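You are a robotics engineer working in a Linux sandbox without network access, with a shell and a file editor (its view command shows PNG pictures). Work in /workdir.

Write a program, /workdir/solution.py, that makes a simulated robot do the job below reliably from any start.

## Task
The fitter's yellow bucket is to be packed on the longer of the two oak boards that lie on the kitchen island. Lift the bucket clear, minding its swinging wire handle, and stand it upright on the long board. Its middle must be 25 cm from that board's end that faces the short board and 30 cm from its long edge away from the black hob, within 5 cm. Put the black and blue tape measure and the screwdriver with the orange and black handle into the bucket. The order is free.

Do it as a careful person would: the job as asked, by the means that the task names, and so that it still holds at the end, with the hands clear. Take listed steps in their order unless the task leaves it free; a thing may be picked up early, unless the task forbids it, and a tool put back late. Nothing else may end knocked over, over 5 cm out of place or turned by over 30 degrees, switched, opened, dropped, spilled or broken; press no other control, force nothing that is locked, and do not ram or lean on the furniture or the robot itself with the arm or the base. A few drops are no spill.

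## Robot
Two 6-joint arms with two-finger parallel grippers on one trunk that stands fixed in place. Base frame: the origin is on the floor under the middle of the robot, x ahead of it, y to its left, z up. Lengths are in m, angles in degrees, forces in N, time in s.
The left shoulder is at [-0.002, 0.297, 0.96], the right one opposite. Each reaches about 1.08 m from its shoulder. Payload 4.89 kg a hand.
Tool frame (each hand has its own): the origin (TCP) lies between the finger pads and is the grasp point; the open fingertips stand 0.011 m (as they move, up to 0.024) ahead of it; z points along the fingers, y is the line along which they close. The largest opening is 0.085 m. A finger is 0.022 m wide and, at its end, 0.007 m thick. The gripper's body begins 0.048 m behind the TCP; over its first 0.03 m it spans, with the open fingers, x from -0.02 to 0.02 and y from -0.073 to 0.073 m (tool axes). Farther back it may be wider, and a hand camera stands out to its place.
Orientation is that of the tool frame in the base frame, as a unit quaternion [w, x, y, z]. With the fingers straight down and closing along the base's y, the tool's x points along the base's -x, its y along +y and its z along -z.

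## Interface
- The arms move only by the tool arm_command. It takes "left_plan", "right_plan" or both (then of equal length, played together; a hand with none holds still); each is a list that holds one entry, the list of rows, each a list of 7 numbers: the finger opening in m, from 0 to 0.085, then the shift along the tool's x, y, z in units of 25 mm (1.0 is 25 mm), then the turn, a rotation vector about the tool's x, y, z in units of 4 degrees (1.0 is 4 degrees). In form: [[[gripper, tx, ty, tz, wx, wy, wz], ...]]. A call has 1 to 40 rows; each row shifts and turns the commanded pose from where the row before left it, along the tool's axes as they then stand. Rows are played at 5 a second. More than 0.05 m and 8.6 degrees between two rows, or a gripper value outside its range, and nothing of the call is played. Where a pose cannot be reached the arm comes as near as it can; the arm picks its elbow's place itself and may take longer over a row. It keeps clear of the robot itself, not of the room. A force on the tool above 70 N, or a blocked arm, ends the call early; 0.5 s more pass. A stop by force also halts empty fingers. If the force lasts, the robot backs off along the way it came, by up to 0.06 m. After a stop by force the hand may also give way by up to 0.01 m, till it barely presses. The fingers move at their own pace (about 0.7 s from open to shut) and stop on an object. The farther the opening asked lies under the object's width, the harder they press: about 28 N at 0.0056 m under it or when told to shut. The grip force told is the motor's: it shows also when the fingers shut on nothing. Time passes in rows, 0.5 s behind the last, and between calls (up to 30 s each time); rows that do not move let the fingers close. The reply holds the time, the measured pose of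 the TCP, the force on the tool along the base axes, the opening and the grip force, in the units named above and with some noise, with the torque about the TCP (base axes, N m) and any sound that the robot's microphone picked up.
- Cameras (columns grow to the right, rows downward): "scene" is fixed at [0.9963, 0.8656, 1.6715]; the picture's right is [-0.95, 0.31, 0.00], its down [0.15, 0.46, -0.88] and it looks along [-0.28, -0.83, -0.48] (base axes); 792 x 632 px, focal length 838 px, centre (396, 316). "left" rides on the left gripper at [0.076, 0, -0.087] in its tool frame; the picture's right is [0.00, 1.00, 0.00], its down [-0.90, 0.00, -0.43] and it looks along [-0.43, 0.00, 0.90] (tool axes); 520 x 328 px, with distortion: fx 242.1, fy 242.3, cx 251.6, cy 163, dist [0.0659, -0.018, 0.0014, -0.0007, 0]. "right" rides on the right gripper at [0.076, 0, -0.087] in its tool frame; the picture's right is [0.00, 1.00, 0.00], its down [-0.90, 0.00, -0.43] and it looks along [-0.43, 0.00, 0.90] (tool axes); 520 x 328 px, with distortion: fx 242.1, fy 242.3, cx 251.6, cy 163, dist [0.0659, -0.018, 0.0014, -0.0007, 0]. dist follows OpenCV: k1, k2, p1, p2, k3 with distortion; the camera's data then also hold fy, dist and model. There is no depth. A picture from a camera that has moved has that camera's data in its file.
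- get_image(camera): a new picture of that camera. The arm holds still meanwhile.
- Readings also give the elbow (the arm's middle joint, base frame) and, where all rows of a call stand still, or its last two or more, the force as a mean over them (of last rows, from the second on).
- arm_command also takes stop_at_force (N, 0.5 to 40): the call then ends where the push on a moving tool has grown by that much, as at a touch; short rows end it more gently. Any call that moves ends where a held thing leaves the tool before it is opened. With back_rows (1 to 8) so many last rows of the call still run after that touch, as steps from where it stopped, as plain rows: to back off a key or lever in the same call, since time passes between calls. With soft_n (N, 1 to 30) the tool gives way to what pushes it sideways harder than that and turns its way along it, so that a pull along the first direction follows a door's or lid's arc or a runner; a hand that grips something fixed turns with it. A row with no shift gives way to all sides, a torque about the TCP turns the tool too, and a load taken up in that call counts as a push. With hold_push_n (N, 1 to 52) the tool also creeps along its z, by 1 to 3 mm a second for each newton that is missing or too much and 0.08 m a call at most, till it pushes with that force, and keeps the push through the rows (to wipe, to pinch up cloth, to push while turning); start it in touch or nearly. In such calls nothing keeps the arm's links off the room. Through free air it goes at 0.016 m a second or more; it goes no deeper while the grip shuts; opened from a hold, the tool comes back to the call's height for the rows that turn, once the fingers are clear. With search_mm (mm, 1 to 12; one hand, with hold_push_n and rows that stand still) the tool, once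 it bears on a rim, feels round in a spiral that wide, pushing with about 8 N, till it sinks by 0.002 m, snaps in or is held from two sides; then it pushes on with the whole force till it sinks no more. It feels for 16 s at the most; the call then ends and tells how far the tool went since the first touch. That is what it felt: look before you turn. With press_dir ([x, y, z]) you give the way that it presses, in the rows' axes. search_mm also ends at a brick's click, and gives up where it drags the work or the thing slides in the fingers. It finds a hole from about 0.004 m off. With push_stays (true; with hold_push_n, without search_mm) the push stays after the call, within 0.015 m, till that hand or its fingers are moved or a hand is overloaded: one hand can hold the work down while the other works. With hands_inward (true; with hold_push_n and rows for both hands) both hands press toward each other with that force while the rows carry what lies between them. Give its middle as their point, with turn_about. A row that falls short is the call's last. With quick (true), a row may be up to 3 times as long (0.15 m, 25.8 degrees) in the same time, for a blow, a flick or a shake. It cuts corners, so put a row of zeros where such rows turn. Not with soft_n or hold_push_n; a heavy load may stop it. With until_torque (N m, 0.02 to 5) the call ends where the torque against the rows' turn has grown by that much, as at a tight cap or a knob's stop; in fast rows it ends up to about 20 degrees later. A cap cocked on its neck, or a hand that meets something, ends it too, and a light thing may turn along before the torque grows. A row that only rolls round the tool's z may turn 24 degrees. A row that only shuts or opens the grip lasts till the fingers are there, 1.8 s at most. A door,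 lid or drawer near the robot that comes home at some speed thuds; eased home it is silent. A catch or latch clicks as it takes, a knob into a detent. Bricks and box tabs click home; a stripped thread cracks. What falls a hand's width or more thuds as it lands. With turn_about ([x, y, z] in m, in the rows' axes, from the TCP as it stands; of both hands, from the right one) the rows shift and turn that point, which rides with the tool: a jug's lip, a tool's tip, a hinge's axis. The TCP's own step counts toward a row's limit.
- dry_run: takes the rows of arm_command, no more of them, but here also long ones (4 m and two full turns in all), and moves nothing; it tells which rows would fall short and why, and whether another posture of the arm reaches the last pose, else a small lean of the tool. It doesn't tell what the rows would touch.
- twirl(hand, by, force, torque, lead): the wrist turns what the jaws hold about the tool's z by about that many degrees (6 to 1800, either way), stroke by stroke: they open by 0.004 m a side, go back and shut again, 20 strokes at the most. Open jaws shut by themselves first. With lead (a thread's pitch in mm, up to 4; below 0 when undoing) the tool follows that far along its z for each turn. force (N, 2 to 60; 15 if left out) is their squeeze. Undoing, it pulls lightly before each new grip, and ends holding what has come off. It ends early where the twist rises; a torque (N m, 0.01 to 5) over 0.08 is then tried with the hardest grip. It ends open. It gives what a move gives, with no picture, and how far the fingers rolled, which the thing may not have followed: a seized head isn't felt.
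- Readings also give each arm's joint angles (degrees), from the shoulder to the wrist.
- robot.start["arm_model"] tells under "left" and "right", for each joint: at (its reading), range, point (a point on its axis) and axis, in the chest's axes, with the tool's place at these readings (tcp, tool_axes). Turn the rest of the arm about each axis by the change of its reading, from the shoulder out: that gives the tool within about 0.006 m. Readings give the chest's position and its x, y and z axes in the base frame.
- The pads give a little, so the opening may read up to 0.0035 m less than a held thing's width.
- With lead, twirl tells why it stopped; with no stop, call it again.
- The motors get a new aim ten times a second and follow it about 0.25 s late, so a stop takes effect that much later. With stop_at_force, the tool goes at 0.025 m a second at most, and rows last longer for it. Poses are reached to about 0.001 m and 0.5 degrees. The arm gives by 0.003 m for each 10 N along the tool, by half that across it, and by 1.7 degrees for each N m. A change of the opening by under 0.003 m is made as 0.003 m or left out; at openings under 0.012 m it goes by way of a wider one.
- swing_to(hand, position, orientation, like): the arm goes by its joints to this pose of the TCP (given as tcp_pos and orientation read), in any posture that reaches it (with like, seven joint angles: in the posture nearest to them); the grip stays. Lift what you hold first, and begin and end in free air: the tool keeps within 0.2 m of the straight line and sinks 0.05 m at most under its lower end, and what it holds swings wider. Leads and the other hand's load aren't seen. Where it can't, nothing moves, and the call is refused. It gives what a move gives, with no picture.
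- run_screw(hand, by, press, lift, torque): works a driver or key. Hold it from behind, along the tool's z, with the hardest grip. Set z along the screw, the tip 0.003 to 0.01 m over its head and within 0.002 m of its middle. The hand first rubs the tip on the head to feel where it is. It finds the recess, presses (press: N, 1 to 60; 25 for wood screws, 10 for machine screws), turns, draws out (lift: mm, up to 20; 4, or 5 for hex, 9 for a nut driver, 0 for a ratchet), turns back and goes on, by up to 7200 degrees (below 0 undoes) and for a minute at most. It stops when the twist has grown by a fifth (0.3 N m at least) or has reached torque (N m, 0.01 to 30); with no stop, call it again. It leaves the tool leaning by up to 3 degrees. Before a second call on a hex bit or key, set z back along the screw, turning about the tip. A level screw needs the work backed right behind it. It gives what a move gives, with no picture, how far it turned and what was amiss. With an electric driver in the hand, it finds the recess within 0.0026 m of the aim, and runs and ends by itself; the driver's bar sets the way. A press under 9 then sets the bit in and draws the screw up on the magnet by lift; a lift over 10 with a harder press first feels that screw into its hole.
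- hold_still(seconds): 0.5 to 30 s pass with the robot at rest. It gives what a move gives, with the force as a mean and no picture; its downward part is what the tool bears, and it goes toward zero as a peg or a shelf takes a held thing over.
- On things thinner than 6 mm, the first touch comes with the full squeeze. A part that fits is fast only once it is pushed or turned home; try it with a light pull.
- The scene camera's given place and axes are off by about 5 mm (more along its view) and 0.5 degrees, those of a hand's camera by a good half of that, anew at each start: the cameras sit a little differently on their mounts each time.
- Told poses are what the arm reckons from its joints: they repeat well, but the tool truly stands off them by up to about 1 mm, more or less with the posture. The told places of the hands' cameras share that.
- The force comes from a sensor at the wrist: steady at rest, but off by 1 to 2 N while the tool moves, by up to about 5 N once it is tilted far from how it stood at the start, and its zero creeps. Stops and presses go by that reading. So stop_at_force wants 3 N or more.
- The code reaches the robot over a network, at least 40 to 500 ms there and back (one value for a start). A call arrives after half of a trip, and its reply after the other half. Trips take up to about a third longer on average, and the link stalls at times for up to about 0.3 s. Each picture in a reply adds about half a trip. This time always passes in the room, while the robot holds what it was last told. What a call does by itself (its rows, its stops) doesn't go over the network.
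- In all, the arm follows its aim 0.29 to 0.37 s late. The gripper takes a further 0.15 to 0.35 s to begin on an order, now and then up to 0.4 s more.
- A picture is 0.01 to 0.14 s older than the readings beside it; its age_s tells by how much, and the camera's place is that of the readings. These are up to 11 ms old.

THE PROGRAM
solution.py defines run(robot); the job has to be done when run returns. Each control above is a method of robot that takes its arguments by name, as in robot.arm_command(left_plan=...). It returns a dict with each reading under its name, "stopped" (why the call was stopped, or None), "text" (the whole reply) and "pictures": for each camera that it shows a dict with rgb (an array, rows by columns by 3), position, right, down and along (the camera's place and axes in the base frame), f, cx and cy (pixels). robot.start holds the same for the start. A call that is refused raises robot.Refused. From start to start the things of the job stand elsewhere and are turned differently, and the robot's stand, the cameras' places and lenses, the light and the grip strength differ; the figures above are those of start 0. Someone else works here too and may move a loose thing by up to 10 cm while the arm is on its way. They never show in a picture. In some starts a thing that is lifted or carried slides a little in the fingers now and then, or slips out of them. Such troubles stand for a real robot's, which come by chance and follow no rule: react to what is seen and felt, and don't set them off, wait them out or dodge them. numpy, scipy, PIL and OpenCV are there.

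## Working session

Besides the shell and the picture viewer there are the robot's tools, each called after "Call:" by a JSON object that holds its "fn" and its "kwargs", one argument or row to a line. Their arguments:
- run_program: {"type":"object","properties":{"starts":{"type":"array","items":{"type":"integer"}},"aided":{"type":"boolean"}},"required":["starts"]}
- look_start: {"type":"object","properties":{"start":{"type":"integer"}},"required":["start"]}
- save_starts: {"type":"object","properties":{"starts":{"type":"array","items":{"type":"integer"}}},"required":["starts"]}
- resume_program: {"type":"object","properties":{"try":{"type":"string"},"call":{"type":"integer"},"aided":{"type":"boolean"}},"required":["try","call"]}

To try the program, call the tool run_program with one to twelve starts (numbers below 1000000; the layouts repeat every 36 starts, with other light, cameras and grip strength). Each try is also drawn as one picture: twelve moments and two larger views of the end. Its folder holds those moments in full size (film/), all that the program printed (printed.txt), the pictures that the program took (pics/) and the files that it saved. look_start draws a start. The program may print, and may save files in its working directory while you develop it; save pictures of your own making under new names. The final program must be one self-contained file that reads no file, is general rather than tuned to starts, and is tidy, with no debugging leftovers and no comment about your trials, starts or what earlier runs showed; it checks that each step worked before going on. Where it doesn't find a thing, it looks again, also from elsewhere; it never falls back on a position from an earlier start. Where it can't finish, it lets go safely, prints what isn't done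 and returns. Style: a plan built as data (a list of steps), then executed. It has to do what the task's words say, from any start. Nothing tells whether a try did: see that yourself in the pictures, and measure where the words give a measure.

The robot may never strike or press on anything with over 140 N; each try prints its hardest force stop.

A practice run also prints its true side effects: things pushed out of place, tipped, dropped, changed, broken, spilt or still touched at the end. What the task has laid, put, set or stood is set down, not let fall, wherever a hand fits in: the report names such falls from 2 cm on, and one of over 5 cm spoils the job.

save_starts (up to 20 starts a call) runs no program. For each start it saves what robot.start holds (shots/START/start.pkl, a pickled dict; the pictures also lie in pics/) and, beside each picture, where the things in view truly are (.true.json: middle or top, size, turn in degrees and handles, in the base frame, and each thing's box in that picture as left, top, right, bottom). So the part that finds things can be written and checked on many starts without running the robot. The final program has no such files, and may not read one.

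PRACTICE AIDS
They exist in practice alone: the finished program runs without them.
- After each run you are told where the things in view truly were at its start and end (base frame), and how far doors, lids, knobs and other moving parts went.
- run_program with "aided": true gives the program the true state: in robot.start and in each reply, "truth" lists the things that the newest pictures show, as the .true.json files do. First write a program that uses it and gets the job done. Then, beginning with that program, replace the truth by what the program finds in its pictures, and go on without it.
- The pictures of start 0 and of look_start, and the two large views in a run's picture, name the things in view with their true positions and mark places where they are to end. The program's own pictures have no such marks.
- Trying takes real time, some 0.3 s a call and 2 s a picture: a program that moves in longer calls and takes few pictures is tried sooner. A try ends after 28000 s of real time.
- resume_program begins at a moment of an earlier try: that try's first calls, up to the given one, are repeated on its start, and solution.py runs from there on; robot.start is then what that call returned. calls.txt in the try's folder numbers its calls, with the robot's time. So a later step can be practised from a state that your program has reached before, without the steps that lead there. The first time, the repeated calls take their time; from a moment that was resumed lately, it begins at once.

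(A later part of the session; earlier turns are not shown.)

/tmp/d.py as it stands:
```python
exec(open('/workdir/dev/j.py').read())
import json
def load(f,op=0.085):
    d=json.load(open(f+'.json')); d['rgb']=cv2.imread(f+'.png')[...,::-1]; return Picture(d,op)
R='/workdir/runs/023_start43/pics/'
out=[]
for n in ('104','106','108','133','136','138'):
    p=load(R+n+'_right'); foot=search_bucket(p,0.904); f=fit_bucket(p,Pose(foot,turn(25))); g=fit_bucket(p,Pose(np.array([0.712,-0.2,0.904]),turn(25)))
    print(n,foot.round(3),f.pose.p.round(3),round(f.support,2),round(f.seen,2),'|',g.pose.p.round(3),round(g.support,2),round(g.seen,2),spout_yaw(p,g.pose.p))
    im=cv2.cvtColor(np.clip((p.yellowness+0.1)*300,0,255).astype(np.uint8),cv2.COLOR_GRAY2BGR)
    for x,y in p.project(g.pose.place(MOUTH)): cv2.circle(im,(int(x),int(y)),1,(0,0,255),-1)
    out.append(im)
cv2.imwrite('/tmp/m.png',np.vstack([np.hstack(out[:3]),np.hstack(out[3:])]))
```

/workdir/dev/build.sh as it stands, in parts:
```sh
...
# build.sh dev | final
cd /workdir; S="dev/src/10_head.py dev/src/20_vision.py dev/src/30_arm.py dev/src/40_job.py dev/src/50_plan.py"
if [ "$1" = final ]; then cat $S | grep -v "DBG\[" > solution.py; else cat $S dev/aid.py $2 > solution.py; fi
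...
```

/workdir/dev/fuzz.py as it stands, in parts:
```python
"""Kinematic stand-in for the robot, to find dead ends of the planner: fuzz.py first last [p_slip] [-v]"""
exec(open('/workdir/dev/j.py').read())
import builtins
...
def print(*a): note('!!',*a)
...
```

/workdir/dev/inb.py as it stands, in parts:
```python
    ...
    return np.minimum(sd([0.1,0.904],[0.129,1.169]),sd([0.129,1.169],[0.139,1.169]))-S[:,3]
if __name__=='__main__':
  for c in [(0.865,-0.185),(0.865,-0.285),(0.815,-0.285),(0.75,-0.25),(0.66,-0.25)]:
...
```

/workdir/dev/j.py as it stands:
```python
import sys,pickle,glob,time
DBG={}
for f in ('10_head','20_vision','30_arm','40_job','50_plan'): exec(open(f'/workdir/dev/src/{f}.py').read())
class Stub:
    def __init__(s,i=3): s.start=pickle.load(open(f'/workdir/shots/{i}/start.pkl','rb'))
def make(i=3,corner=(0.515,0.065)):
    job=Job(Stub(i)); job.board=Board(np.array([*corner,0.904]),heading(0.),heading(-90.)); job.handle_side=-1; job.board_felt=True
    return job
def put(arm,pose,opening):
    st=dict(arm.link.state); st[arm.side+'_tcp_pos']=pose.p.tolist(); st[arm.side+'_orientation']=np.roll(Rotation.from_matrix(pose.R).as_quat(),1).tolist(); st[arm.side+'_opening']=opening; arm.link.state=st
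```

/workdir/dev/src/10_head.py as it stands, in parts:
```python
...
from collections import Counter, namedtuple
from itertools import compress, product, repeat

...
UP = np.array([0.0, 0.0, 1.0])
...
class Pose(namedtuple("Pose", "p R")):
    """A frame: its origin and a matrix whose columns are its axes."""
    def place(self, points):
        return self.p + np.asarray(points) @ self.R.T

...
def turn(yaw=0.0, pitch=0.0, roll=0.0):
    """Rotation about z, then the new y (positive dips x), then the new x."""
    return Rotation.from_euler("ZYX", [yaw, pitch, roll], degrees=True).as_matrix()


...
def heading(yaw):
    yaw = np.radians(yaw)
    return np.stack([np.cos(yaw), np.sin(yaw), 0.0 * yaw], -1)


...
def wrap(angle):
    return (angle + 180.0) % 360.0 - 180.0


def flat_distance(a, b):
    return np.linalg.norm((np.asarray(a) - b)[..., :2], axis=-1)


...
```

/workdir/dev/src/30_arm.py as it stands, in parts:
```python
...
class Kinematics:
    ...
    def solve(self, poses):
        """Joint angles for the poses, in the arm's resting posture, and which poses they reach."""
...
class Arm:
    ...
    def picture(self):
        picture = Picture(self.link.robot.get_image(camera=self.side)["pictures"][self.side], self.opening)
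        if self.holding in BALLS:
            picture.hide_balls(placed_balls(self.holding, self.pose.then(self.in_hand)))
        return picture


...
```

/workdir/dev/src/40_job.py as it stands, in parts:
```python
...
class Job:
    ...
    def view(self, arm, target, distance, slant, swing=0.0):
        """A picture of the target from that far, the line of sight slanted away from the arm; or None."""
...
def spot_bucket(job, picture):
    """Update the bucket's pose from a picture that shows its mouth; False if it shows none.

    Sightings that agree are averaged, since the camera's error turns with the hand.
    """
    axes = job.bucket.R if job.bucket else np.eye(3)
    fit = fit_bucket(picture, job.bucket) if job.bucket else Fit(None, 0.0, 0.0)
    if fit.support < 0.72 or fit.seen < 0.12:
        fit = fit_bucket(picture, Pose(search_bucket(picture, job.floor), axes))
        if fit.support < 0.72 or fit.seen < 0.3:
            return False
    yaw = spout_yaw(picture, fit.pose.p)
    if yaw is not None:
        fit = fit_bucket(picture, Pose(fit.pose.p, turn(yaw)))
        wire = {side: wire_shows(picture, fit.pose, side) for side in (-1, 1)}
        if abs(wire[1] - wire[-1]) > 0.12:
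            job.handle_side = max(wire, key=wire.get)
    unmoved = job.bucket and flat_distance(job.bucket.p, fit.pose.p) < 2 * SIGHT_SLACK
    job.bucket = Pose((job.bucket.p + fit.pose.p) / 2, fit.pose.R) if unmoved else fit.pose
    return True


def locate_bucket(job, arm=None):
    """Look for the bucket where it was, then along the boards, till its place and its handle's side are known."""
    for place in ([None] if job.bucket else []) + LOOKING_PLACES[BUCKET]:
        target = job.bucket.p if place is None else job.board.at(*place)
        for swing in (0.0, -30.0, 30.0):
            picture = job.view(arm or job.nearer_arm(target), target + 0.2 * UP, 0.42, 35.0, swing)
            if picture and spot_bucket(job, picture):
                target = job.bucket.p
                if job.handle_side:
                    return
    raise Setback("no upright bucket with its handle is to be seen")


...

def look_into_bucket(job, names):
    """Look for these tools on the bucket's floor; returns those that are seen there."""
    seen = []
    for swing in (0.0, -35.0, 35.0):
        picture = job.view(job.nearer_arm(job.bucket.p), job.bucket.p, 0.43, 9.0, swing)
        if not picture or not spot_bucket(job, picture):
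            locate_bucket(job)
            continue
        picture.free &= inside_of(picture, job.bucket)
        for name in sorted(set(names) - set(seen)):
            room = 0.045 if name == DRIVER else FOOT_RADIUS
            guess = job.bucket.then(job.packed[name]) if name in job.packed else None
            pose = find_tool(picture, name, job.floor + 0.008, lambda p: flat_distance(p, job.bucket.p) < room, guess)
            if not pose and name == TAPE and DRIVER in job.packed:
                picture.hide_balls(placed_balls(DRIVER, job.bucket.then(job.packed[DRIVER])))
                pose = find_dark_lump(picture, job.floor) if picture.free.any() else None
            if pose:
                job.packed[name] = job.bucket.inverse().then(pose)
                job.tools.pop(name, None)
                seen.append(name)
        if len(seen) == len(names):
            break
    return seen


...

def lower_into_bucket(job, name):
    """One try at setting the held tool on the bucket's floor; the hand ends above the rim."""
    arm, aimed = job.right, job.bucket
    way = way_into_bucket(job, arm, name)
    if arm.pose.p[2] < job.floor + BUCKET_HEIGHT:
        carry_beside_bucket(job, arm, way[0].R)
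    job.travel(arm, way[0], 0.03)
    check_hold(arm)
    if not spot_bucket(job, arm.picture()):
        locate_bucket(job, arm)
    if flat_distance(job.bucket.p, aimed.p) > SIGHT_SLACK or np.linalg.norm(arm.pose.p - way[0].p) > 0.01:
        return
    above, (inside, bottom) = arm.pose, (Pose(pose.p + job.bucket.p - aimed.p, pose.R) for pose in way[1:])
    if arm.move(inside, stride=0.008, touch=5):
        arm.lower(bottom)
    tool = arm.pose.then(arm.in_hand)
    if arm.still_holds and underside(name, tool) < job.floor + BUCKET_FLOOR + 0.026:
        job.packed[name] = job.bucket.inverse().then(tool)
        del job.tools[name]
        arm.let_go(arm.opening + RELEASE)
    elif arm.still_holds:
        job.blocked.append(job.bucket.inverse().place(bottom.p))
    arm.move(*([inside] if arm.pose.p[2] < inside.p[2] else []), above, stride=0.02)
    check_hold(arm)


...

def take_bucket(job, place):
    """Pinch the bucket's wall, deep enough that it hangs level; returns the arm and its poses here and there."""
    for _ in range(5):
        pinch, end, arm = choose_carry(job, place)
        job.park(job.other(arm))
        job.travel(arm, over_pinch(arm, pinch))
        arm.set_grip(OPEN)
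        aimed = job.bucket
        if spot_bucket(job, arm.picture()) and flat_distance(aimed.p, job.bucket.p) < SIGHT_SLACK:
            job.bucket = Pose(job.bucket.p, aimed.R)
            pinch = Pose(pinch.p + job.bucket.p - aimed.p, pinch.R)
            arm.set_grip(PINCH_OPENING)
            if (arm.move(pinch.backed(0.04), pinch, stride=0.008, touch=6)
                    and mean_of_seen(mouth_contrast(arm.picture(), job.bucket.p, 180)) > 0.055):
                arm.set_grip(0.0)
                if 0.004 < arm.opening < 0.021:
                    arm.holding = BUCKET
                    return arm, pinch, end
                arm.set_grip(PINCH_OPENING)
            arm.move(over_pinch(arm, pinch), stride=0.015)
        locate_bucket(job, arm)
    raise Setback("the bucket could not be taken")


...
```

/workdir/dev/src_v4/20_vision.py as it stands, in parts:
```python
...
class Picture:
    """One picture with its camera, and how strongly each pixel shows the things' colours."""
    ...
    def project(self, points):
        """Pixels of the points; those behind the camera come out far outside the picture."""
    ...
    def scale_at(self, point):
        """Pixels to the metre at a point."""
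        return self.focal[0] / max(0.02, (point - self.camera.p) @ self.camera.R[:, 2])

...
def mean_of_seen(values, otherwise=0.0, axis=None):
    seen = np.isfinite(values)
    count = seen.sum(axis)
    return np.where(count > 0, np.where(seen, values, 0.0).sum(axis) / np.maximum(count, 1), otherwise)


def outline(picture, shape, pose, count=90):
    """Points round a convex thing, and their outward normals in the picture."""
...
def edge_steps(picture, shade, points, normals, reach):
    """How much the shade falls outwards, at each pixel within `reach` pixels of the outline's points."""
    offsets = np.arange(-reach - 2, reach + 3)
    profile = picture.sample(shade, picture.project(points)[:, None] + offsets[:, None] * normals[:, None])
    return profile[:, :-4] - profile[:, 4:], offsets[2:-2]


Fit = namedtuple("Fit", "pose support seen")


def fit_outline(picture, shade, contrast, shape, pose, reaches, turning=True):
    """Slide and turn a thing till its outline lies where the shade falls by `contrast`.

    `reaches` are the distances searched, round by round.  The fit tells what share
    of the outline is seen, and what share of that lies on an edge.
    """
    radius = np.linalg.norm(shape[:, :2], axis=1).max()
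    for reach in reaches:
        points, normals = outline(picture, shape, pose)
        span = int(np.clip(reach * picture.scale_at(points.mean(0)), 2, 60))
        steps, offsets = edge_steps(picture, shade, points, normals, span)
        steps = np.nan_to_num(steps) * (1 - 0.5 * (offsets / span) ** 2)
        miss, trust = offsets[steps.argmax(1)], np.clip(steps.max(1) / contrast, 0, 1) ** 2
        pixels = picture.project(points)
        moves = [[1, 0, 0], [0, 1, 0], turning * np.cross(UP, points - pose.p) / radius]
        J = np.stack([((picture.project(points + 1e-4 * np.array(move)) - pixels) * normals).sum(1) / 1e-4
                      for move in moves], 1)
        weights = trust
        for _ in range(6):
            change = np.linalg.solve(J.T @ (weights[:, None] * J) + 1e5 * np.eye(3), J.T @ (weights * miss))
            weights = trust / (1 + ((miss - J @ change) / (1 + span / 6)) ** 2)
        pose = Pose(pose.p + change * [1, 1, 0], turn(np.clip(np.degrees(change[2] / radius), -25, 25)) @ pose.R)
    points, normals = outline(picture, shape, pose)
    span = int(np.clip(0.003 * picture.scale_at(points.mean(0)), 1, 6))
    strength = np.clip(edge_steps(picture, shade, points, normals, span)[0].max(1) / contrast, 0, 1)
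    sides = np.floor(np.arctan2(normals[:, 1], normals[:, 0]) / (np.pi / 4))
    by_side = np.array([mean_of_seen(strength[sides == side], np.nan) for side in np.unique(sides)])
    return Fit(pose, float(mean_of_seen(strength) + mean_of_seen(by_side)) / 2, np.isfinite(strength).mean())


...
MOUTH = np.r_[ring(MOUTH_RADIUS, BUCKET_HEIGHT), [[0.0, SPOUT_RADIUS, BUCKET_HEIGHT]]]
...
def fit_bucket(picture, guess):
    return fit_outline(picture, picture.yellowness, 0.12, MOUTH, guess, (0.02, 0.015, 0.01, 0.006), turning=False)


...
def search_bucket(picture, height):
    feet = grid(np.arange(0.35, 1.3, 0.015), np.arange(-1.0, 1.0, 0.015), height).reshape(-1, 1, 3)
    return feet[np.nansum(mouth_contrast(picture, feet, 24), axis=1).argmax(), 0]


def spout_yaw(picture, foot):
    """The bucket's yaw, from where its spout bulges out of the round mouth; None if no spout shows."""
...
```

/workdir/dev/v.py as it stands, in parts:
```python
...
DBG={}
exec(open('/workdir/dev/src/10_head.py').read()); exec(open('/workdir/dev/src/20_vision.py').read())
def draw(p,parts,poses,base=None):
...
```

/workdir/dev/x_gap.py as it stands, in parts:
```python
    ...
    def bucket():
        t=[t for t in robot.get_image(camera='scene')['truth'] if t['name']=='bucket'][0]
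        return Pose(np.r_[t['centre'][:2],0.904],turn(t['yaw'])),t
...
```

View /tmp/m.png

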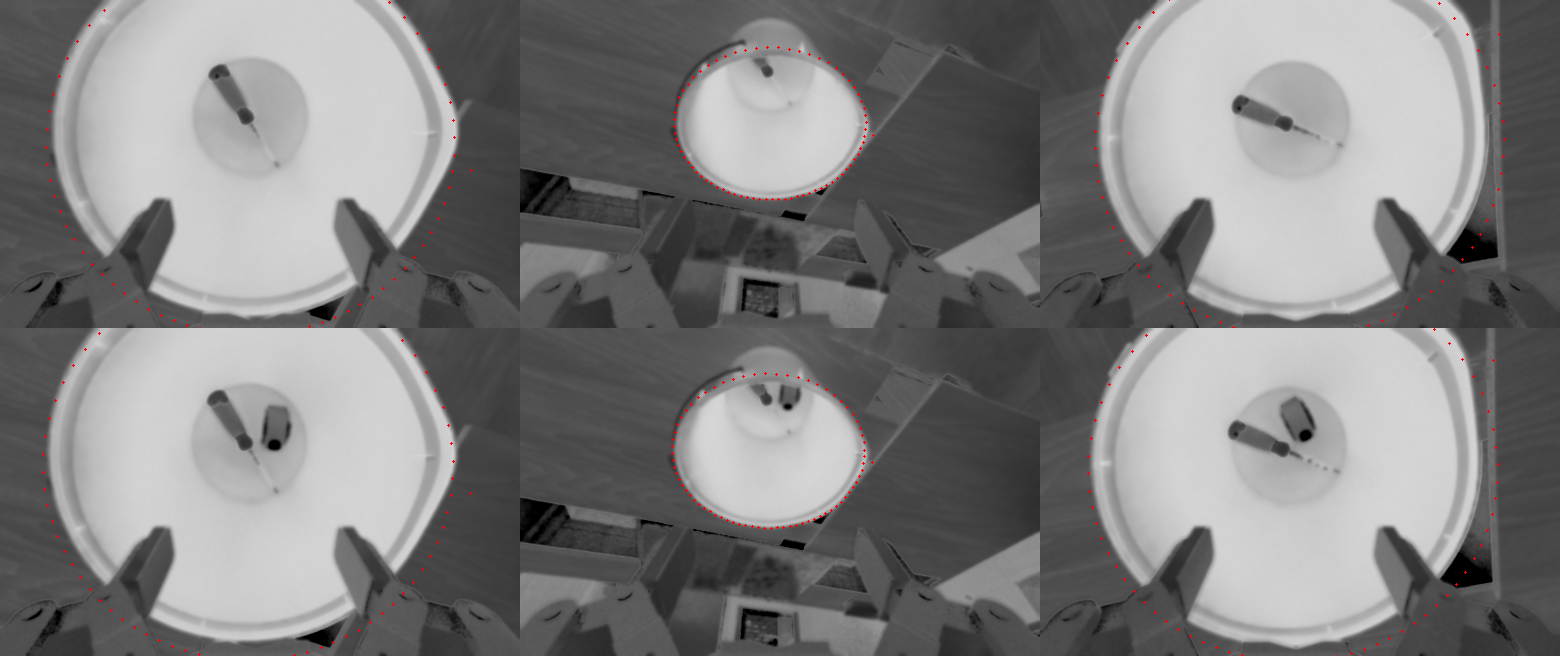

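```bash
cd /workdir; cat dev/berr.py; cat dev/aid.py; ls -d runs/01[5-9]* runs/02* | tr '\n' ' '
```

```text
import sys,re,glob,numpy as np,collections
R=collections.defaultdict(list)
for d in sys.argv[1:]:
    who={};T={};last=None; per=collections.defaultdict(list)
    for l in open(d+'/log.txt'):
        m=re.match(r"\s+pic (\d+) (\w+) (\[.*?\]) (\{.*\})",l)
        if m:
            w=eval(m[3]); t=eval(m[4]); who[m[1]]=(m[2],w[1] if w[0]=='view' else w[0]); T[m[1]]=t.get('bucket')
        m=re.match(r"\s+see (\d+) bucket \[(.*?)\] (-?\d+)",l)
        if m and T.get(m[1]):
            p=np.array(m[2].split(),float); t=T[m[1]]
            e=np.r_[(p[:2]-t[0][:2])*1e3,(int(m[3])-t[1]+180)%360-180]; R[who[m[1]]].append(e); per[who[m[1]]].append(e)
    print(d,{k[0][0]+k[1][:9]:np.mean(v,0).round().astype(int).tolist() for k,v in per.items()})
for k,v in R.items(): print(k,len(v),np.mean(v,0).round(1),np.std(v,0).round(1))

# ---- development only: a log of calls, pictures and the finders' errors
import pickle,builtins,sys
DBG={}; LOG=[]; TR={}
def log(*a):
    with open('log.txt','a') as f: builtins.print(*a,file=f)
def print(*a): builtins.print(*a); log('!!',*a)
_picture=Arm.picture
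def picture(self):
    rb=self.link.robot; got={}
    class Spy:
        def get_image(s,camera): got.update(rb.get_image(camera=camera)); return got
    self.link.robot=Spy()
    try: p=_picture(self)
    finally: self.link.robot=rb
    p.truth={t['name']:t for t in got.get('truth',[])}; TR.update(p.truth)
    f=sys._getframe(); names=[]
    while f and len(names)<8: names.append(f.f_code.co_name); f=f.f_back
    n=len(LOG); LOG.append(n); p.n=n
    pickle.dump(dict(pic=got['pictures'][self.side],cam=self.side,opening=self.opening,truth=p.truth,who=names,state={k:v for k,v in self.link.state.items() if k.startswith(self.side)}),open(f'v{n:03d}.pkl','wb'))
    log('  pic',n,self.side,[x for x in names[1:] if x not in('picture','run','execute','<genexpr>')][:3],{k[:6]:(t['centre'],t['yaw'],t.get('tilt'),t.get('foot_top_z')) for k,t in p.truth.items() if k in('bucket','tape measure','cross screwdriver')})
    t=p.truth.get({TAPE:'tape measure',DRIVER:'cross screwdriver'}.get(self.holding))
    if t:
        h=self.pose.then(self.in_hand); log('   HELD',self.holding,((np.array(t['centre'])-h.p)*1e3).round(),'tilt',t['tilt'],round(np.degrees(np.arccos(h.R[2,2]))))
    return p
Arm.picture=picture
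_play=Link.play
def _p(self,side,rows,**o):
    r=_play(self,side,rows,**o); s=self.state
    if r or o or len(rows)==2 and not any(rows[0][1:]): log('  t',s['t'],side,s[side+'_tcp_pos'],'F',s[side+'_contact_force'],'w',s[side+'_opening'],o,(r or '')[:110])
    for k in s:
        if 'leant' in k: log('  LEANT',s['t'],k)
    if 'out of reach' in s['text']: log('  REACH',[l for l in s['text'].split('\n') if 'reach' in l])
    return r
Link.play=_p
_ft=find_tool
def find_tool(picture,name,*a):
    r=_ft(picture,name,*a); t=picture.truth.get({TAPE:'tape measure',DRIVER:'cross screwdriver'}[name]); e=''
    if r and t:
        c=np.array(t['centre']); y=t['yaw'] if name==TAPE else bearing(c-t['handles'][0]); per=180 if name==TAPE else 360
        e=f'err {flat_distance(r.p,c)*1e3:.0f}mm {abs((r.yaw-y+per/2)%per-per/2):.0f}deg'
    log('   see',picture.n,name,r and r.p.round(3),r and round(r.yaw),'lying' if r and name==TAPE and toppled(r) else '',e,DBG['f'] and np.round(DBG['f'],2)); return r
_sb=spot_bucket
def spot_bucket(job,picture):
    r=_sb(job,picture); t=picture.truth.get('bucket')
    log('   see',picture.n,'bucket',r and job.bucket.p.round(3),r and round(job.bucket.yaw),job.handle_side,r and t and f"err {flat_distance(job.bucket.p,t['centre'])*1e3:.0f}mm {abs(wrap(job.bucket.yaw-t['yaw'])):.0f}deg"); return r
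_fb=find_board
def find_board(p,h):
    b=_fb(p,h); t=TR.get('long oak board')
    log('   see board',b and b.corner.round(4),b and round(bearing(b.across),1),DBG.get('h'),DBG.get('e'),b and t and ((b.corner-t['top']-[-0.335,0.531,0])*1e3).round(1)); return b
_ex=execute
def execute(job,plan):
    def logged(s): return Step(s.words,lambda j,*a:(log('==',s.words,j.right.link.state['t']),s.action(j,*a)),s.arguments)
    return _ex(job,[logged(s) for s in plan])

_w=way_into_bucket
def way_into_bucket(job,arm,name):
    w=_w(job,arm,name); q,_=arm.model.solve([w[2]])
    log('   WAY',name,'z',w[2].p[2].round(3),'at',round(bearing(w[2].p-job.bucket.p)%360),'gap',job.clearance(arm,q,arm.opening+RELEASE).round(3),'under',round(underside(name,w[2].then(arm.in_hand))-job.floor-BUCKET_FLOOR,3),'up',DBG['w'],np.round(np.array(DBG['r'][0])*1e3),len(DBG['r'])); return w
_fo=Arm.follow
def _f(self,poses,touch=None):
    if self.holding in BALLS and touch is None:
        u=min(p.p[0] for p in poses)-TR['long oak board']['top'][0]+0.335 if 'long oak board' in TR else 1
        if u<0.09: log('   NEAR EDGE',round(u,3),len(poses))
    return _fo(self,poses,touch)
Arm.follow=_f
runs/015_start3 runs/016_start3 runs/017_start3 runs/018_start2 runs/018_start3 runs/019_start1 runs/019_start11 runs/019_start6 runs/019_start7 runs/019_start8 runs/019_start9 runs/020_start10 runs/020_start11 runs/020_start12 runs/020_start13 runs/020_start14 runs/020_start15 runs/020_start16 runs/020_start17 runs/021_start0 runs/021_start1 runs/021_start3 runs/021_start4 runs/021_start5 runs/021_start8 runs/021_start9 runs/022_start0 runs/022_start4 runs/022_start8 runs/022_start9 runs/023_start36 runs/023_start38 runs/023_start39 runs/023_start41 runs/023_start42 runs/023_start43 
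```

```bash
cd /workdir; export OMP_NUM_THREADS=1 OPENBLAS_NUM_THREADS=1; cat > dev/bfit.py <<'EOF'
exec(open('/workdir/dev/j.py').read())
import collections,json
def fit2(picture,pose,lam,reaches=(0.02,0.015,0.01,0.006)):
    shade,contrast,shape=picture.yellowness,0.12,MOUTH; along=picture.camera.R[:,2]; d=0.0
    for reach in reaches:
        points, normals = outline(picture, shape, pose)
        span = int(np.clip(reach * picture.scale_at(points.mean(0)), 2, 60))
        steps, offsets = edge_steps(picture, shade, points, normals, span)
        steps = np.nan_to_num(steps) * (1 - 0.5 * (offsets / span) ** 2)
        miss, trust = offsets[steps.argmax(1)], np.clip(steps.max(1) / contrast, 0, 1) ** 2
        pixels = picture.project(points)
        moves = [[1, 0, 0], [0, 1, 0], along]
        J = np.stack([((picture.project(points + 1e-4 * np.array(move)) - pixels) * normals).sum(1) / 1e-4 for move in moves], 1)
        weights = trust
        for _ in range(6):
            change = np.linalg.solve(J.T @ (weights[:, None] * J) + np.diag([1e5,1e5,lam]), J.T @ (weights * miss)-[0,0,lam*d])
            weights = trust / (1 + ((miss - J @ change) / (1 + span / 6)) ** 2)
        pose = Pose(pose.p + change @ np.array(moves,float), pose.R); d+=change[2]
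    f=fit_outline(picture,shade,contrast,shape,pose,(),False)
    return Fit(Pose(pose.p-d*along,pose.R),f.support,f.seen),d
if __name__=='__main__':
  rng=np.random.default_rng(0); A=collections.defaultdict(list)
  for r in sorted(glob.glob('runs/019*')+glob.glob('runs/020*')+glob.glob('runs/022*')):
    ds=collections.defaultdict(list)
    for f in sorted(glob.glob(r+'/v*.pkl')):
        v=pickle.load(open(f,'rb')); t=v['truth'].get('bucket'); w=[x for x in v['who'] if x in('locate_bucket','look_into_bucket','take_bucket','lower_into_bucket')]
        if not t or not w or v['opening']<0.07 and w[0]=='take_bucket': continue
        p=Picture(v['pic'],v['opening']); T=np.r_[t['centre'][:2],0.904]; g=Pose(T+np.r_[rng.normal(0,0.004,2),0],turn(t['yaw']))
        a=fit_bucket(p,g); row=[flat_distance(a.pose.p,T)*1e3,a.support]
        for lam in (1e5,1e6,4e6):
            b,d=fit2(p,g,lam); row+=[flat_distance(b.pose.p,T)*1e3,b.support]
            if lam==1e5: ds[v['cam'][0]+w[0][:6]].append(round(d*1e3,1))
        A[w[0]].append(row)
    print(r[5:],{k:(round(np.mean(v),1).item(),round(np.std(v),1).item()) for k,v in ds.items()})
  np.set_printoptions(suppress=True,linewidth=200)
  for k,v in A.items(): v=np.array(v); print(k,len(v),'\n mean',v.mean(0).round(2),'\n max',v.max(0)[::2].round(1),'min',v.min(0)[1::2].round(2))
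EOF
python3 dev/bfit.py
```

```text
019_start1 {'llocate': (-2.1, 0.0), 'ltake_b': (0.2, 0.0), 'rlocate': (3.4, 1.7), 'rlower_': (4.0, 0.4), 'rlook_i': (4.8, 1.1), 'rtake_b': (-3.6, 0.0)}
019_start11 {'llocate': (1.4, 0.6), 'ltake_b': (8.6, 0.0), 'rlocate': (1.4, 0.5), 'rlower_': (7.1, 0.6), 'rlook_i': (5.9, 0.3), 'rtake_b': (0.7, 0.0)}
019_start6 {'llocate': (3.4, 0.1), 'ltake_b': (-1.1, 0.0), 'rlocate': (1.2, 1.0), 'rlower_': (0.0, 0.0), 'rlook_i': (0.9, 0.3), 'rtake_b': (11.9, 0.0)}
019_start7 {'llocate': (-8.3, 0.0), 'ltake_b': (0.4, 0.4), 'rlocate': (-2.6, 0.7), 'rlower_': (1.0, 0.1), 'rlook_i': (1.8, 0.3), 'rtake_b': (-4.3, 0.0)}
019_start8 {'llocate': (3.9, 0.0), 'ltake_b': (8.2, 0.0), 'rlocate': (-6.8, 2.8), 'rlower_': (-3.7, 0.1), 'rlook_i': (-4.1, 0.5), 'rtake_b': (-3.5, 0.0)}
019_start9 {'llocate': (4.3, 0.0), 'ltake_b': (0.7, 0.0), 'rlocate': (-6.1, 0.8), 'rlower_': (-1.0, 0.1), 'rlook_i': (-0.8, 0.8), 'rtake_b': (-6.5, 0.0)}
020_start10 {'llocate': (-1.7, 0.0), 'ltake_b': (-5.5, 0.0), 'rlocate': (-4.4, 1.0), 'rlower_': (-1.6, 0.0), 'rlook_i': (-1.1, 0.3), 'rtake_b': (14.3, 0.0)}
020_start11 {'llocate': (1.4, 0.8), 'ltake_b': (-9.1, 0.0), 'rlocate': (1.5, 0.0), 'rlower_': (5.6, 0.6), 'rlook_i': (6.2, 0.5), 'rtake_b': (9.8, 0.0)}
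020_start12 {'llocate': (-3.4, 0.5), 'ltake_b': (-5.0, 0.0), 'rlocate': (-4.4, 0.6), 'rlower_': (-2.9, 0.2), 'rlook_i': (-2.4, 0.6), 'rtake_b': (-0.5, 0.0)}
020_start13 {'llocate': (2.6, 0.4), 'ltake_b': (-1.7, 2.4), 'rlocate': (0.1, 1.2), 'rlower_': (0.0, 0.8), 'rlook_i': (0.2, 0.4), 'rtake_b': (15.9, 0.0)}
020_start14 {'llocate': (-3.4, 1.1), 'ltake_b': (-1.8, 1.6), 'rlocate': (-5.0, 0.4), 'rlower_': (-4.0, 0.3), 'rlook_i': (-3.5, 1.0), 'rtake_b': (12.8, 0.0)}
020_start15 {'llocate': (-6.3, 0.0), 'ltake_b': (-5.3, 0.0), 'rlocate': (0.5, 0.9), 'rlower_': (1.4, 0.1), 'rlook_i': (1.9, 0.1), 'rtake_b': (11.7, 0.3)}
020_start16 {'llocate': (-4.7, 0.2), 'ltake_b': (12.9, 0.0), 'rlocate': (-7.6, 2.2), 'rlower_': (0.1, 0.1), 'rlook_i': (1.3, 1.2), 'rtake_b': (-3.7, 0.0)}
020_start17 {'llocate': (-11.7, 0.0), 'ltake_b': (8.9, 0.0), 'rlocate': (-3.2, 1.3), 'rlower_': (-0.1, 0.6), 'rlook_i': (0.3, 0.5), 'rtake_b': (14.7, 0.0)}
022_start0 {'llocate': (-3.2, 0.0), 'ltake_b': (-2.0, 1.3), 'rlocate': (-4.5, 1.5), 'rlower_': (-3.4, 0.4), 'rlook_i': (-2.2, 0.7), 'rtake_b': (13.2, 0.9)}
022_start4 {'llocate': (-0.1, 0.0), 'ltake_b': (-1.9, 0.0), 'rlocate': (-2.7, 0.4), 'rlook_i': (0.3, 0.4), 'rlower_': (-0.2, 0.0), 'rtake_b': (6.4, 0.0)}
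022_start8 {'llocate': (4.3, 0.0), 'ltake_b': (6.0, 0.0), 'rlocate': (-6.8, 2.8), 'rlower_': (-3.8, 0.0), 'rlook_i': (-4.1, 0.5), 'rtake_b': (-3.8, 0.0)}
022_start9 {'llocate': (4.8, 0.0), 'ltake_b': (-4.0, 0.0), 'rlocate': (-5.2, 1.2), 'rlower_': (-0.5, 0.7), 'rlook_i': (-0.9, 0.6), 'rtake_b': (5.9, 0.0)}
locate_bucket 116 
 mean [3.38 0.93 3.56 0.93 3.49 0.93 3.42 0.93] 
 max [9.6 9.4 9.9 9.9] min [0.85 0.86 0.86 0.84]
take_bucket 43 
 mean [4.92 0.94 5.35 0.94 5.   0.94 5.08 0.94] 
 max [15.7 14.8 16.4 15.7] min [0.82 0.84 0.83 0.82]
lower_into_bucket 50 
 mean [4.16 0.83 1.66 0.93 1.63 0.93 1.71 0.93] 
 max [8.2 5.8 5.9 6.1] min [0.56 0.88 0.87 0.87]
look_into_bucket 90 
 mean [3.6  0.96 2.44 0.99 2.42 0.99 2.45 0.99] 
 max [8.3 7.4 7.4 7.5] min [0.78 0.88 0.88 0.87]
```

```bash
cd /workdir; export OMP_NUM_THREADS=1 OPENBLAS_NUM_THREADS=1; python3 - <<'EOF'
s=open('dev/bfit.py').read()
s=s.replace("along=picture.camera.R[:,2]; d=0.0","along=picture.camera.R[:,2] if lam[1] else UP; d=0.0; lam,prior=lam[0],lam[2]").replace("-[0,0,lam*d]","-[0,0,prior*lam*d]")
s=s.replace("for lam in (1e5,1e6,4e6):","for lam in ((1e5,1,0),(1e5,0,0),(1e6,0,1)):").replace("if lam==1e5:","if 0:").replace("    print(r[5:]","    0 and print(r[5:]")
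open('/tmp/bfit2.py','w').write(s)
EOF
python3 /tmp/bfit2.py
```

```text
locate_bucket 116 
 mean [3.38 0.93 3.59 0.93 4.06 0.93 3.81 0.93] 
 max [ 9.6  9.3 12.  11.5] min [0.85 0.86 0.84 0.86]
take_bucket 43 
 mean [4.92 0.94 5.73 0.92 8.23 0.92 5.1  0.94] 
 max [15.7 17.  17.8 17.3] min [0.82 0.74 0.74 0.83]
lower_into_bucket 50 
 mean [4.16 0.83 1.65 0.93 2.14 0.93 2.05 0.93] 
 max [8.2 5.8 6.2 6.2] min [0.56 0.88 0.88 0.87]
look_into_bucket 90 
 mean [3.6  0.96 2.45 0.99 2.44 0.99 2.49 0.99] 
 max [8.3 7.5 7.8 7.7] min [0.78 0.89 0.89 0.88]
```

```bash
cd /workdir; export OMP_NUM_THREADS=1 OPENBLAS_NUM_THREADS=1; python3 - <<'EOF'
def sub(f,a,b):
    s=open(f).read(); assert s.count(a)==1,(a,s.count(a)); open(f,'w').write(s.replace(a,b))
V='dev/src/20_vision.py'; J='dev/src/40_job.py'
sub('dev/src/10_head.py','from itertools import','from copy import copy\nfrom itertools import')
sub(V,'''Fit = namedtuple("Fit", "pose support seen")


def fit_outline(picture, shade, contrast, shape, pose, reaches, turning=True):
    """Slide and turn a thing till its outline lies where the shade falls by `contrast`.

    `reaches` are the distances searched, round by round.  The fit tells what share
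    of the outline is seen, and what share of that lies on an edge.
    """
    radius = np.linalg.norm(shape[:, :2], axis=1).max()
    for reach in reaches:
''','''Fit = namedtuple("Fit", "pose camera support seen")


def fit_outline(picture, shade, contrast, shape, pose, reaches, turning=1e5, backing=1e12):
    """Slide and turn a thing, and back the camera, till the outline lies where the shade falls by `contrast`.

    `reaches` are the distances searched, round by round; `turning` and `backing` say how stiffly those moves
    are held back.  The fit tells what share of the outline is seen, and what share of that lies on an edge.
    """
    picture, backed = copy(picture), 0.0
    radius, stiffness = np.linalg.norm(shape[:, :2], axis=1).max(), np.diag([1e5, 1e5, turning, backing])
    for reach in reaches:
''')
sub(V,"moves = [[1, 0, 0], [0, 1, 0], turning * np.cross(UP, points - pose.p) / radius]","moves = [[1, 0, 0], [0, 1, 0], np.cross(UP, points - pose.p) / radius, picture.camera.R[:, 2]]")
sub(V,"""            change = np.linalg.solve(J.T @ (weights[:, None] * J) + 1e5 * np.eye(3), J.T @ (weights * miss))
""","""            change = np.linalg.solve(J.T @ (weights[:, None] * J) + stiffness,
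                                     J.T @ (weights * miss) - backed * stiffness[3])
""")
sub(V,"""        pose = Pose(pose.p + change * [1, 1, 0], turn(np.clip(np.degrees(change[2] / radius), -25, 25)) @ pose.R)
""","""        pose = Pose(pose.p + [*change[:2], 0], turn(np.clip(np.degrees(change[2] / radius), -25, 25)) @ pose.R)
        picture.camera, backed = picture.camera.backed(change[3]), backed + change[3]
""")
sub(V,"""    return Fit(pose, float(mean_of_seen(strength) + mean_of_seen(by_side)) / 2, np.isfinite(strength).mean())
""","""    support = float(mean_of_seen(strength) + mean_of_seen(by_side)) / 2
    return Fit(pose, picture.camera, support, np.isfinite(strength).mean())
""")
sub(V,'''    return fit_outline(picture, picture.yellowness, 0.12, MOUTH, guess, (0.02, 0.015, 0.01, 0.006), turning=False)
''','''    """Fit the round mouth; how large it looks tells the camera's error along its view."""
    return fit_outline(picture, picture.yellowness, 0.12, MOUTH, guess, (0.02, 0.015, 0.01, 0.006),
                       turning=1e12, backing=1e6)
''')
sub(J,'''    fit = fit_bucket(picture, job.bucket) if job.bucket else Fit(None, 0.0, 0.0)
    if fit.support < 0.72 or fit.seen < 0.12:
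''','''    fit = job.bucket and fit_bucket(picture, job.bucket)
    if not fit or fit.support < 0.72 or fit.seen < 0.12:
''')
sub(J,'''            return False
    yaw = spout_yaw(picture, fit.pose.p)
''','''            return False
    picture.camera = fit.camera
    yaw = spout_yaw(picture, fit.pose.p)
''')
EOF
cat > dev/bcheck.py <<'EOF'
"""spot_bucket over the stored pictures, old sources (argument) against the present ones"""
import sys,pickle,glob,collections,numpy as np
def world(d):
    g={'DBG':{}}
    for f in ('10_head','20_vision','30_arm','40_job','50_plan'): exec(open(f'/workdir/dev/{d}/{f}.py').read(),g)
    return g
G=[world(sys.argv[1]),world('src')]; rng=np.random.default_rng(0); A=collections.defaultdict(list)
class Jb: floor=0.904
for f in sorted(glob.glob('runs/019*/v*.pkl')+glob.glob('runs/02[02]*/v*.pkl')):
    v=pickle.load(open(f,'rb')); t=v['truth'].get('bucket'); w=[x for x in v['who'] if x in('locate_bucket','look_into_bucket','take_bucket','lower_into_bucket')]
    if not t or not w or v['opening']<0.07 and w[0]=='take_bucket': continue
    T=np.r_[t['centre'][:2],0.904]
    for kind,off in (('near',rng.normal(0,0.004,2)),('moved',0.07*np.array([np.cos(a:=rng.uniform(0,6.3)),np.sin(a)]))):
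        row=[]
        for g in G:
            j=Jb(); p0=T+np.r_[off,0]; j.bucket=g['Pose'](p0,g['turn'](t['yaw']+7)); j.handle_side=None; g['SIGHT_SLACK']=0
            ok=g['spot_bucket'](j,g['Picture'](v['pic'],v['opening'])); e=g['flat_distance'](j.bucket.p,T)*1e3; ye=abs(g['wrap'](j.bucket.yaw-t['yaw'])); sp=abs(ye-7)>0.01
            row+=[ok,e if ok else np.nan,sp,ye if sp else np.nan,j.handle_side==-1,j.handle_side==1]
        A[w[0][:12],kind].append(row)
np.set_printoptions(suppress=True,linewidth=200); print('ok err spout yawerr handle wronghandle')
for k,v in A.items():
    v=np.array(v,float); print(k,len(v))
    for h in (v[:,:6],v[:,6:]): print('   ',np.nanmean(h,0).round(2),'max',np.nanmax(h,0)[[1,3]].round(1))
EOF
python3 dev/bcheck.py src_v4 2>&1 | grep -v -i warn; sed -i 's/,round(g.seen,2),spout_yaw(p,g.pose.p))/,round(g.seen,2),(setattr(p,"camera",g.camera),spout_yaw(p,g.pose.p),DBG["s"]))/' /tmp/d.py; python3 /tmp/d.py
```

```text
ok err spout yawerr handle wronghandle
('locate_bucke', 'near') 116
    [1.   3.44 0.86 1.78 0.85 0.  ] max [9.9 5. ]
    [1.   3.55 0.86 1.74 0.85 0.  ] max [9.6 6. ]
('locate_bucke', 'moved') 116
    [1.   3.63 0.86 3.08 0.84 0.  ] max [ 12.9 130. ]
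    [1.   3.87 0.84 2.94 0.84 0.  ] max [ 16.1 117. ]
('take_bucket', 'near') 43
    [0.98 6.9  0.35 3.33 0.   0.  ] max [19.1  6. ]
    [0.95 6.61 0.4  3.94 0.   0.  ] max [19.1  6. ]
('take_bucket', 'moved') 43
    [0.14 8.37 0.05 6.   0.   0.  ] max [16.7  6. ]
    [0.16 9.45 0.05 6.   0.   0.  ] max [17.4  6. ]
('lower_into_b', 'near') 50
    [0.76 3.13 0.5  1.4  0.02 0.  ] max [7.3 3. ]
    [1.   1.72 0.46 1.04 0.02 0.  ] max [6. 3.]
('lower_into_b', 'moved') 50
    [0.76 3.1  0.5  1.4  0.02 0.  ] max [7.2 3. ]
    [1.   1.72 0.52 1.31 0.02 0.  ] max [6. 4.]
('look_into_bu', 'near') 90
    [1.   3.59 0.78 1.24 0.03 0.  ] max [8.2 5. ]
    [1.   2.43 0.93 1.55 0.03 0.  ] max [7.3 6. ]
('look_into_bu', 'moved') 90
    [0.99 3.61 0.78 1.27 0.03 0.  ] max [8.3 5. ]
    [1.   2.63 0.96 1.65 0.02 0.  ] max [17.  9.]
104 [ 0.74  -0.19   0.904] [ 0.712 -0.203  0.904] 1.0 0.43 | [ 0.712 -0.203  0.904] 1.0 0.43 (None, np.float64(30.0), (np.float32(0.13806804), np.float32(0.0)))
106 [ 0.71  -0.205  0.904] [ 0.71  -0.203  0.904] 0.87 1.0 | [ 0.711 -0.203  0.904] 0.87 1.0 (None, np.float64(28.0), (np.float32(0.033968948), np.float32(-0.0007015134)))
108 [ 0.725 -0.205  0.904] [ 0.713 -0.203  0.904] 0.94 0.43 | [ 0.713 -0.203  0.904] 0.94 0.43 (None, np.float64(26.0), (np.float32(0.03447217), np.float32(0.0003598017)))
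133 [ 0.74  -0.19   0.904] [ 0.712 -0.203  0.904] 1.0 0.43 | [ 0.712 -0.203  0.904] 1.0 0.43 (None, np.float64(30.0), (np.float32(0.1371802), np.float32(0.0)))
136 [ 0.71  -0.205  0.904] [ 0.711 -0.203  0.904] 0.86 1.0 | [ 0.711 -0.203  0.904] 0.86 1.0 (None, np.float64(28.0), (np.float32(0.03620279), np.float32(0.0015644081)))
138 [ 0.725 -0.205  0.904] [ 0.714 -0.203  0.904] 0.94 0.46 | [ 0.713 -0.203  0.904] 0.95 0.46 (None, np.float64(24.0), (np.float32(0.024974395), np.float32(0.0)))
```

```bash
cd /workdir; export OMP_NUM_THREADS=1 OPENBLAS_NUM_THREADS=1; cat > /tmp/o.py <<'EOF'
exec(open('/workdir/dev/j.py').read())
rng=np.random.default_rng(1); n=0; G=[]
class Jb: floor=0.904
SIGHT_SLACK=0
for f in sorted(glob.glob('runs/019*/v*.pkl')+glob.glob('runs/02[012]*/v*.pkl')):
    v=pickle.load(open(f,'rb')); t=v['truth'].get('bucket'); w=[x for x in v['who'] if x in('locate_bucket','look_into_bucket','take_bucket','lower_into_bucket')]
    if not t or not w or w[0]=='take_bucket' and v['opening']<0.07: continue
    T=np.r_[t['centre'][:2],0.904]
    for k in range(4):
        off=rng.uniform(0.0,0.1)*heading(rng.uniform(0,360)); j=Jb(); j.bucket=Pose(T+off,turn(t['yaw']+7)); j.handle_side=None
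        p=Picture(v['pic'],v['opening']); f0=fit_bucket(p,j.bucket); DBG['s']=(0,0)
        ok=spot_bucket(j,p); e=flat_distance(j.bucket.p,T)*1e3; ye=abs(wrap(j.bucket.yaw-t['yaw'])); n+=1
        if ok and abs(ye-7)>0.01: G.append((DBG['s'][0],ye))
        if ok and (ye>12 or e>(12 if w[0]!='take_bucket' else 22) or j.handle_side==1): print(f[5:],w[0],off[:2].round(3),'err',round(e),'yaw',round(ye),j.handle_side,'first fit',round(f0.support,2),round(f0.seen,2),round(flat_distance(f0.pose.p,T)*1e3),np.round(DBG['s'],3))
G=np.array(G); print(n,len(G),np.percentile(G[:,0],[0,1,5,25,50]).round(3))
EOF
python3 /tmp/o.py 2>&1 | grep -v -i warn | tail -40
```

```text
019_start11/v016.pkl locate_bucket [0.018 0.051] err 3 yaw 98 1 first fit 0.72 1.0 10 [0.017 0.   ]
019_start11/v030.pkl look_into_bucket [ 0.017 -0.024] err 14 yaw 50 None first fit 0.83 0.47 8 [0.018 0.   ]
019_start11/v030.pkl look_into_bucket [ 0.013 -0.019] err 1 yaw 50 None first fit 0.8 0.46 8 [0.016 0.   ]
019_start11/v057.pkl look_into_bucket [-0.026 -0.009] err 14 yaw 154 None first fit 0.72 0.51 14 [0.026 0.018]
019_start7/v039.pkl lower_into_bucket [ 0.031 -0.052] err 14 yaw 7 None first fit 0.81 0.46 14 [0. 0.]
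020_start13/v047.pkl look_into_bucket [-0.036 -0.036] err 16 yaw 7 None first fit 0.77 0.51 16 [0.003 0.   ]
020_start13/v057.pkl look_into_bucket [ 0.018 -0.036] err 17 yaw 7 None first fit 0.73 0.49 17 [0.003 0.   ]
020_start13/v057.pkl look_into_bucket [-0.02  -0.027] err 16 yaw 7 None first fit 0.75 0.49 16 [0.001 0.   ]
020_start13/v069.pkl look_into_bucket [-0.039 -0.034] err 16 yaw 7 None first fit 0.75 0.49 16 [0.002 0.   ]
020_start14/v009.pkl take_bucket [-0.036 -0.025] err 24 yaw 64 None first fit 0.81 0.24 24 [0.032 0.   ]
020_start14/v009.pkl take_bucket [-0.016 -0.03 ] err 24 yaw 64 None first fit 0.81 0.24 24 [0.032 0.   ]
020_start14/v009.pkl take_bucket [-0.021 -0.001] err 24 yaw 64 None first fit 0.81 0.24 24 [0.03 0.  ]
020_start15/v014.pkl locate_bucket [0.016 0.059] err 5 yaw 139 1 first fit 0.73 1.0 12 [0.019 0.   ]
021_start3/v021.pkl look_into_bucket [-0.009 -0.026] err 1 yaw 172 None first fit 0.73 0.46 16 [0.016 0.004]
1588 1146 [0.014 0.015 0.021 0.045 0.06 ]
```

```bash
cd /workdir; export OMP_NUM_THREADS=1 OPENBLAS_NUM_THREADS=1; python3 - <<'EOF'
def sub(f,a,b):
    s=open(f).read(); assert s.count(a)==1,(a,s.count(a)); open(f,'w').write(s.replace(a,b))
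V='dev/src/20_vision.py'; J='dev/src/40_job.py'
sub(V,"MOUTH, guess, (0.02, 0.015, 0.01, 0.006),","MOUTH, guess, (0.02, 0.02, 0.015, 0.015, 0.01, 0.006),")
sub(J,'''    axes = job.bucket.R if job.bucket else np.eye(3)
    fit = job.bucket and fit_bucket(picture, job.bucket)
    if not fit or fit.support < 0.72 or fit.seen < 0.12:
        fit = fit_bucket(picture, Pose(search_bucket(picture, job.floor), axes))
        if fit.support < 0.72 or fit.seen < 0.3:
            return False
''','''    fits = [fit_bucket(picture, job.bucket)] if job.bucket else []
    fits = [fit for fit in fits if fit.seen > 0.12]
    afresh = fit_bucket(picture, Pose(search_bucket(picture, job.floor), job.bucket.R if job.bucket else np.eye(3)))
    fit = max(fits + [afresh] * bool(afresh.seen > 0.3), key=lambda fit: fit.support, default=None)
    if fit is None or fit.support < 0.75:
        return False
''')
EOF
time python3 /tmp/o.py 2>&1 | grep -v -i warn | tail -40;  python3 dev/bcheck.py src_v4 2>&1 | grep -v -i warn
```

```text
020_start14/v009.pkl take_bucket [-0.036 -0.025] err 24 yaw 64 None first fit 0.81 0.24 24 [0.031 0.   ]
020_start14/v009.pkl take_bucket [-0.016 -0.03 ] err 24 yaw 64 None first fit 0.81 0.24 24 [0.029 0.   ]
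020_start14/v009.pkl take_bucket [-0.021 -0.001] err 24 yaw 64 None first fit 0.81 0.24 23 [0.029 0.   ]
1588 1175 [0.014 0.016 0.02  0.046 0.06 ]
ok err spout yawerr handle wronghandle
('locate_bucke', 'near') 116
    [1.   3.44 0.86 1.78 0.85 0.  ] max [9.9 5. ]
    [1.   3.56 0.86 1.76 0.85 0.  ] max [9.7 6. ]
('locate_bucke', 'moved') 116
    [1.   3.63 0.86 3.08 0.84 0.  ] max [ 12.9 130. ]
    [1.   3.59 0.85 1.76 0.84 0.  ] max [9.6 6. ]
('take_bucket', 'near') 43
    [0.98 6.9  0.35 3.33 0.   0.  ] max [19.1  6. ]
    [0.91 6.36 0.37 3.69 0.   0.  ] max [17.7  6. ]
('take_bucket', 'moved') 43
    [0.14 8.37 0.05 6.   0.   0.  ] max [16.7  6. ]
    [0.33 6.02 0.19 4.37 0.   0.  ] max [14.9  6. ]
('lower_into_b', 'near') 50
    [0.76 3.13 0.5  1.4  0.02 0.  ] max [7.3 3. ]
    [1.   1.7  0.5  1.12 0.02 0.  ] max [6. 3.]
('lower_into_b', 'moved') 50
    [0.76 3.1  0.5  1.4  0.02 0.  ] max [7.2 3. ]
    [1.   1.72 0.48 1.17 0.02 0.  ] max [6. 3.]
('look_into_bu', 'near') 90
    [1.   3.59 0.78 1.24 0.03 0.  ] max [8.2 5. ]
    [1.   2.43 0.96 1.53 0.03 0.  ] max [7.4 6. ]
('look_into_bu', 'moved') 90
    [0.99 3.61 0.78 1.27 0.03 0.  ] max [8.3 5. ]
    [1.   2.42 0.93 1.5  0.03 0.  ] max [7.4 6. ]
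real	2m22.928s
user	2m7.533s
sys	0m14.657s
```

```bash
cd /workdir; export OMP_NUM_THREADS=1 OPENBLAS_NUM_THREADS=1; cat > /tmp/t.py <<'EOF'
exec(open('/workdir/dev/j.py').read())
rng=np.random.default_rng(1); out=[]
for f in sorted(glob.glob('runs/019*/v*.pkl')+glob.glob('runs/02[012]*/v*.pkl')):
    v=pickle.load(open(f,'rb')); t=v['truth'].get('bucket'); w=[x for x in v['who'] if x in('locate_bucket','look_into_bucket','take_bucket','lower_into_bucket')]
    if not t or not w or w[0]!='take_bucket' or v['opening']<0.07: continue
    T=np.r_[t['centre'][:2],0.904]; p=Picture(v['pic'],v['opening']); R=[]
    for k in range(4):
        g=Pose(T+np.r_[rng.normal(0,0.004,2),0],turn(t['yaw']+rng.normal(0,5))); a=fit_bucket(p,g); R.append([a.support,a.seen,flat_distance(a.pose.p,T)*1e3,(p.camera.p-a.camera.p)@p.camera.R[:,2]*1e3])
    R=np.array(R)
    if R[:,0].min()<0.78 or R[:,2].max()>12:
        print(f[5:],v['cam'],R.T.round(2).tolist())
        im=np.ascontiguousarray(v['pic']['rgb'][...,::-1])
        for x,y in p.project(Pose(T,turn(t['yaw'])).place(MOUTH)): cv2.circle(im,(int(x),int(y)),2,(0,255,0),-1)
        p.camera=a.camera
        for x,y in p.project(a.pose.place(MOUTH)): cv2.circle(im,(int(x),int(y)),2,(0,0,255),-1)
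        cv2.putText(im,f[5:],(4,14),0,0.45,(255,0,255),1); out.append(im)
out=out[:9]; out+=[out[0]*0]*(-len(out)%3)
cv2.imwrite('/tmp/m.png',np.vstack([np.hstack(out[i:i+3]) for i in range(0,len(out),3)]))
EOF
python3 /tmp/t.py 2>&1 | grep -v -i warn | cut -c1-200
```

```text
019_start1/v020.pkl right [[0.94, 0.94, 0.93, 0.93], [0.24, 0.24, 0.24, 0.27], [11.32, 11.28, 11.82, 12.32], [-0.44, -0.74, -1.85, -1.74]]
019_start7/v009.pkl left [[0.77, 0.85, 0.76, 0.84], [0.26, 0.24, 0.26, 0.24], [15.4, 4.29, 14.93, 4.8], [0.16, -0.71, -0.41, -0.5]]
019_start7/v091.pkl right [[0.87, 0.82, 0.77, 0.89], [0.24, 0.26, 0.28, 0.24], [3.42, 12.8, 14.23, 8.48], [-0.59, -1.52, -0.69, -1.61]]
019_start9/v022.pkl right [[0.88, 0.88, 0.91, 0.78], [0.24, 0.24, 0.24, 0.26], [4.88, 4.54, 4.63, 11.94], [0.3, -0.11, -0.22, -0.41]]
020_start12/v056.pkl right [[0.88, 0.77, 0.89, 0.9], [0.24, 0.27, 0.24, 0.24], [15.49, 18.14, 15.88, 16.75], [0.11, -0.72, -1.67, -0.87]]
020_start13/v070.pkl right [[0.8, 0.89, 0.89, 0.87], [0.26, 0.24, 0.26, 0.24], [12.45, 11.22, 5.01, 9.84], [-0.84, -1.26, 1.48, -1.25]]
020_start14/v022.pkl right [[0.77, 0.86, 0.84, 0.85], [0.24, 0.26, 0.26, 0.24], [10.75, 3.09, 5.19, 4.73], [-1.68, 1.52, 1.44, 0.82]]
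020_start16/v029.pkl left [[0.75, 0.87, 0.93, 0.89], [0.26, 0.24, 0.24, 0.26], [5.49, 8.25, 12.48, 5.22], [-0.82, -0.37, -1.47, -0.69]]
020_start16/v040.pkl right [[0.96, 0.96, 0.84, 0.97], [0.24, 0.24, 0.26, 0.24], [11.35, 11.14, 12.22, 11.21], [-1.46, -0.71, -0.97, -0.83]]
020_start17/v011.pkl left [[0.87, 0.82, 0.87, 0.78], [0.24, 0.26, 0.23, 0.26], [5.58, 6.26, 5.05, 5.64], [-1.47, -0.5, -0.71, -1.16]]
021_start1/v034.pkl right [[0.96, 0.96, 0.95, 0.8], [0.24, 0.23, 0.24, 0.27], [13.91, 13.92, 12.41, 16.1], [-0.52, -0.89, -0.13, -0.63]]
021_start4/v009.pkl left [[0.86, 0.76, 0.85, 0.85], [0.23, 0.24, 0.23, 0.24], [12.24, 9.36, 12.13, 2.73], [-1.74, -1.2, -1.7, -1.26]]
022_start4/v009.pkl left [[0.87, 0.89, 0.7, 0.8], [0.23, 0.23, 0.24, 0.23], [9.44, 5.52, 13.18, 12.41], [-1.25, 0.04, -1.23, -1.41]]
```

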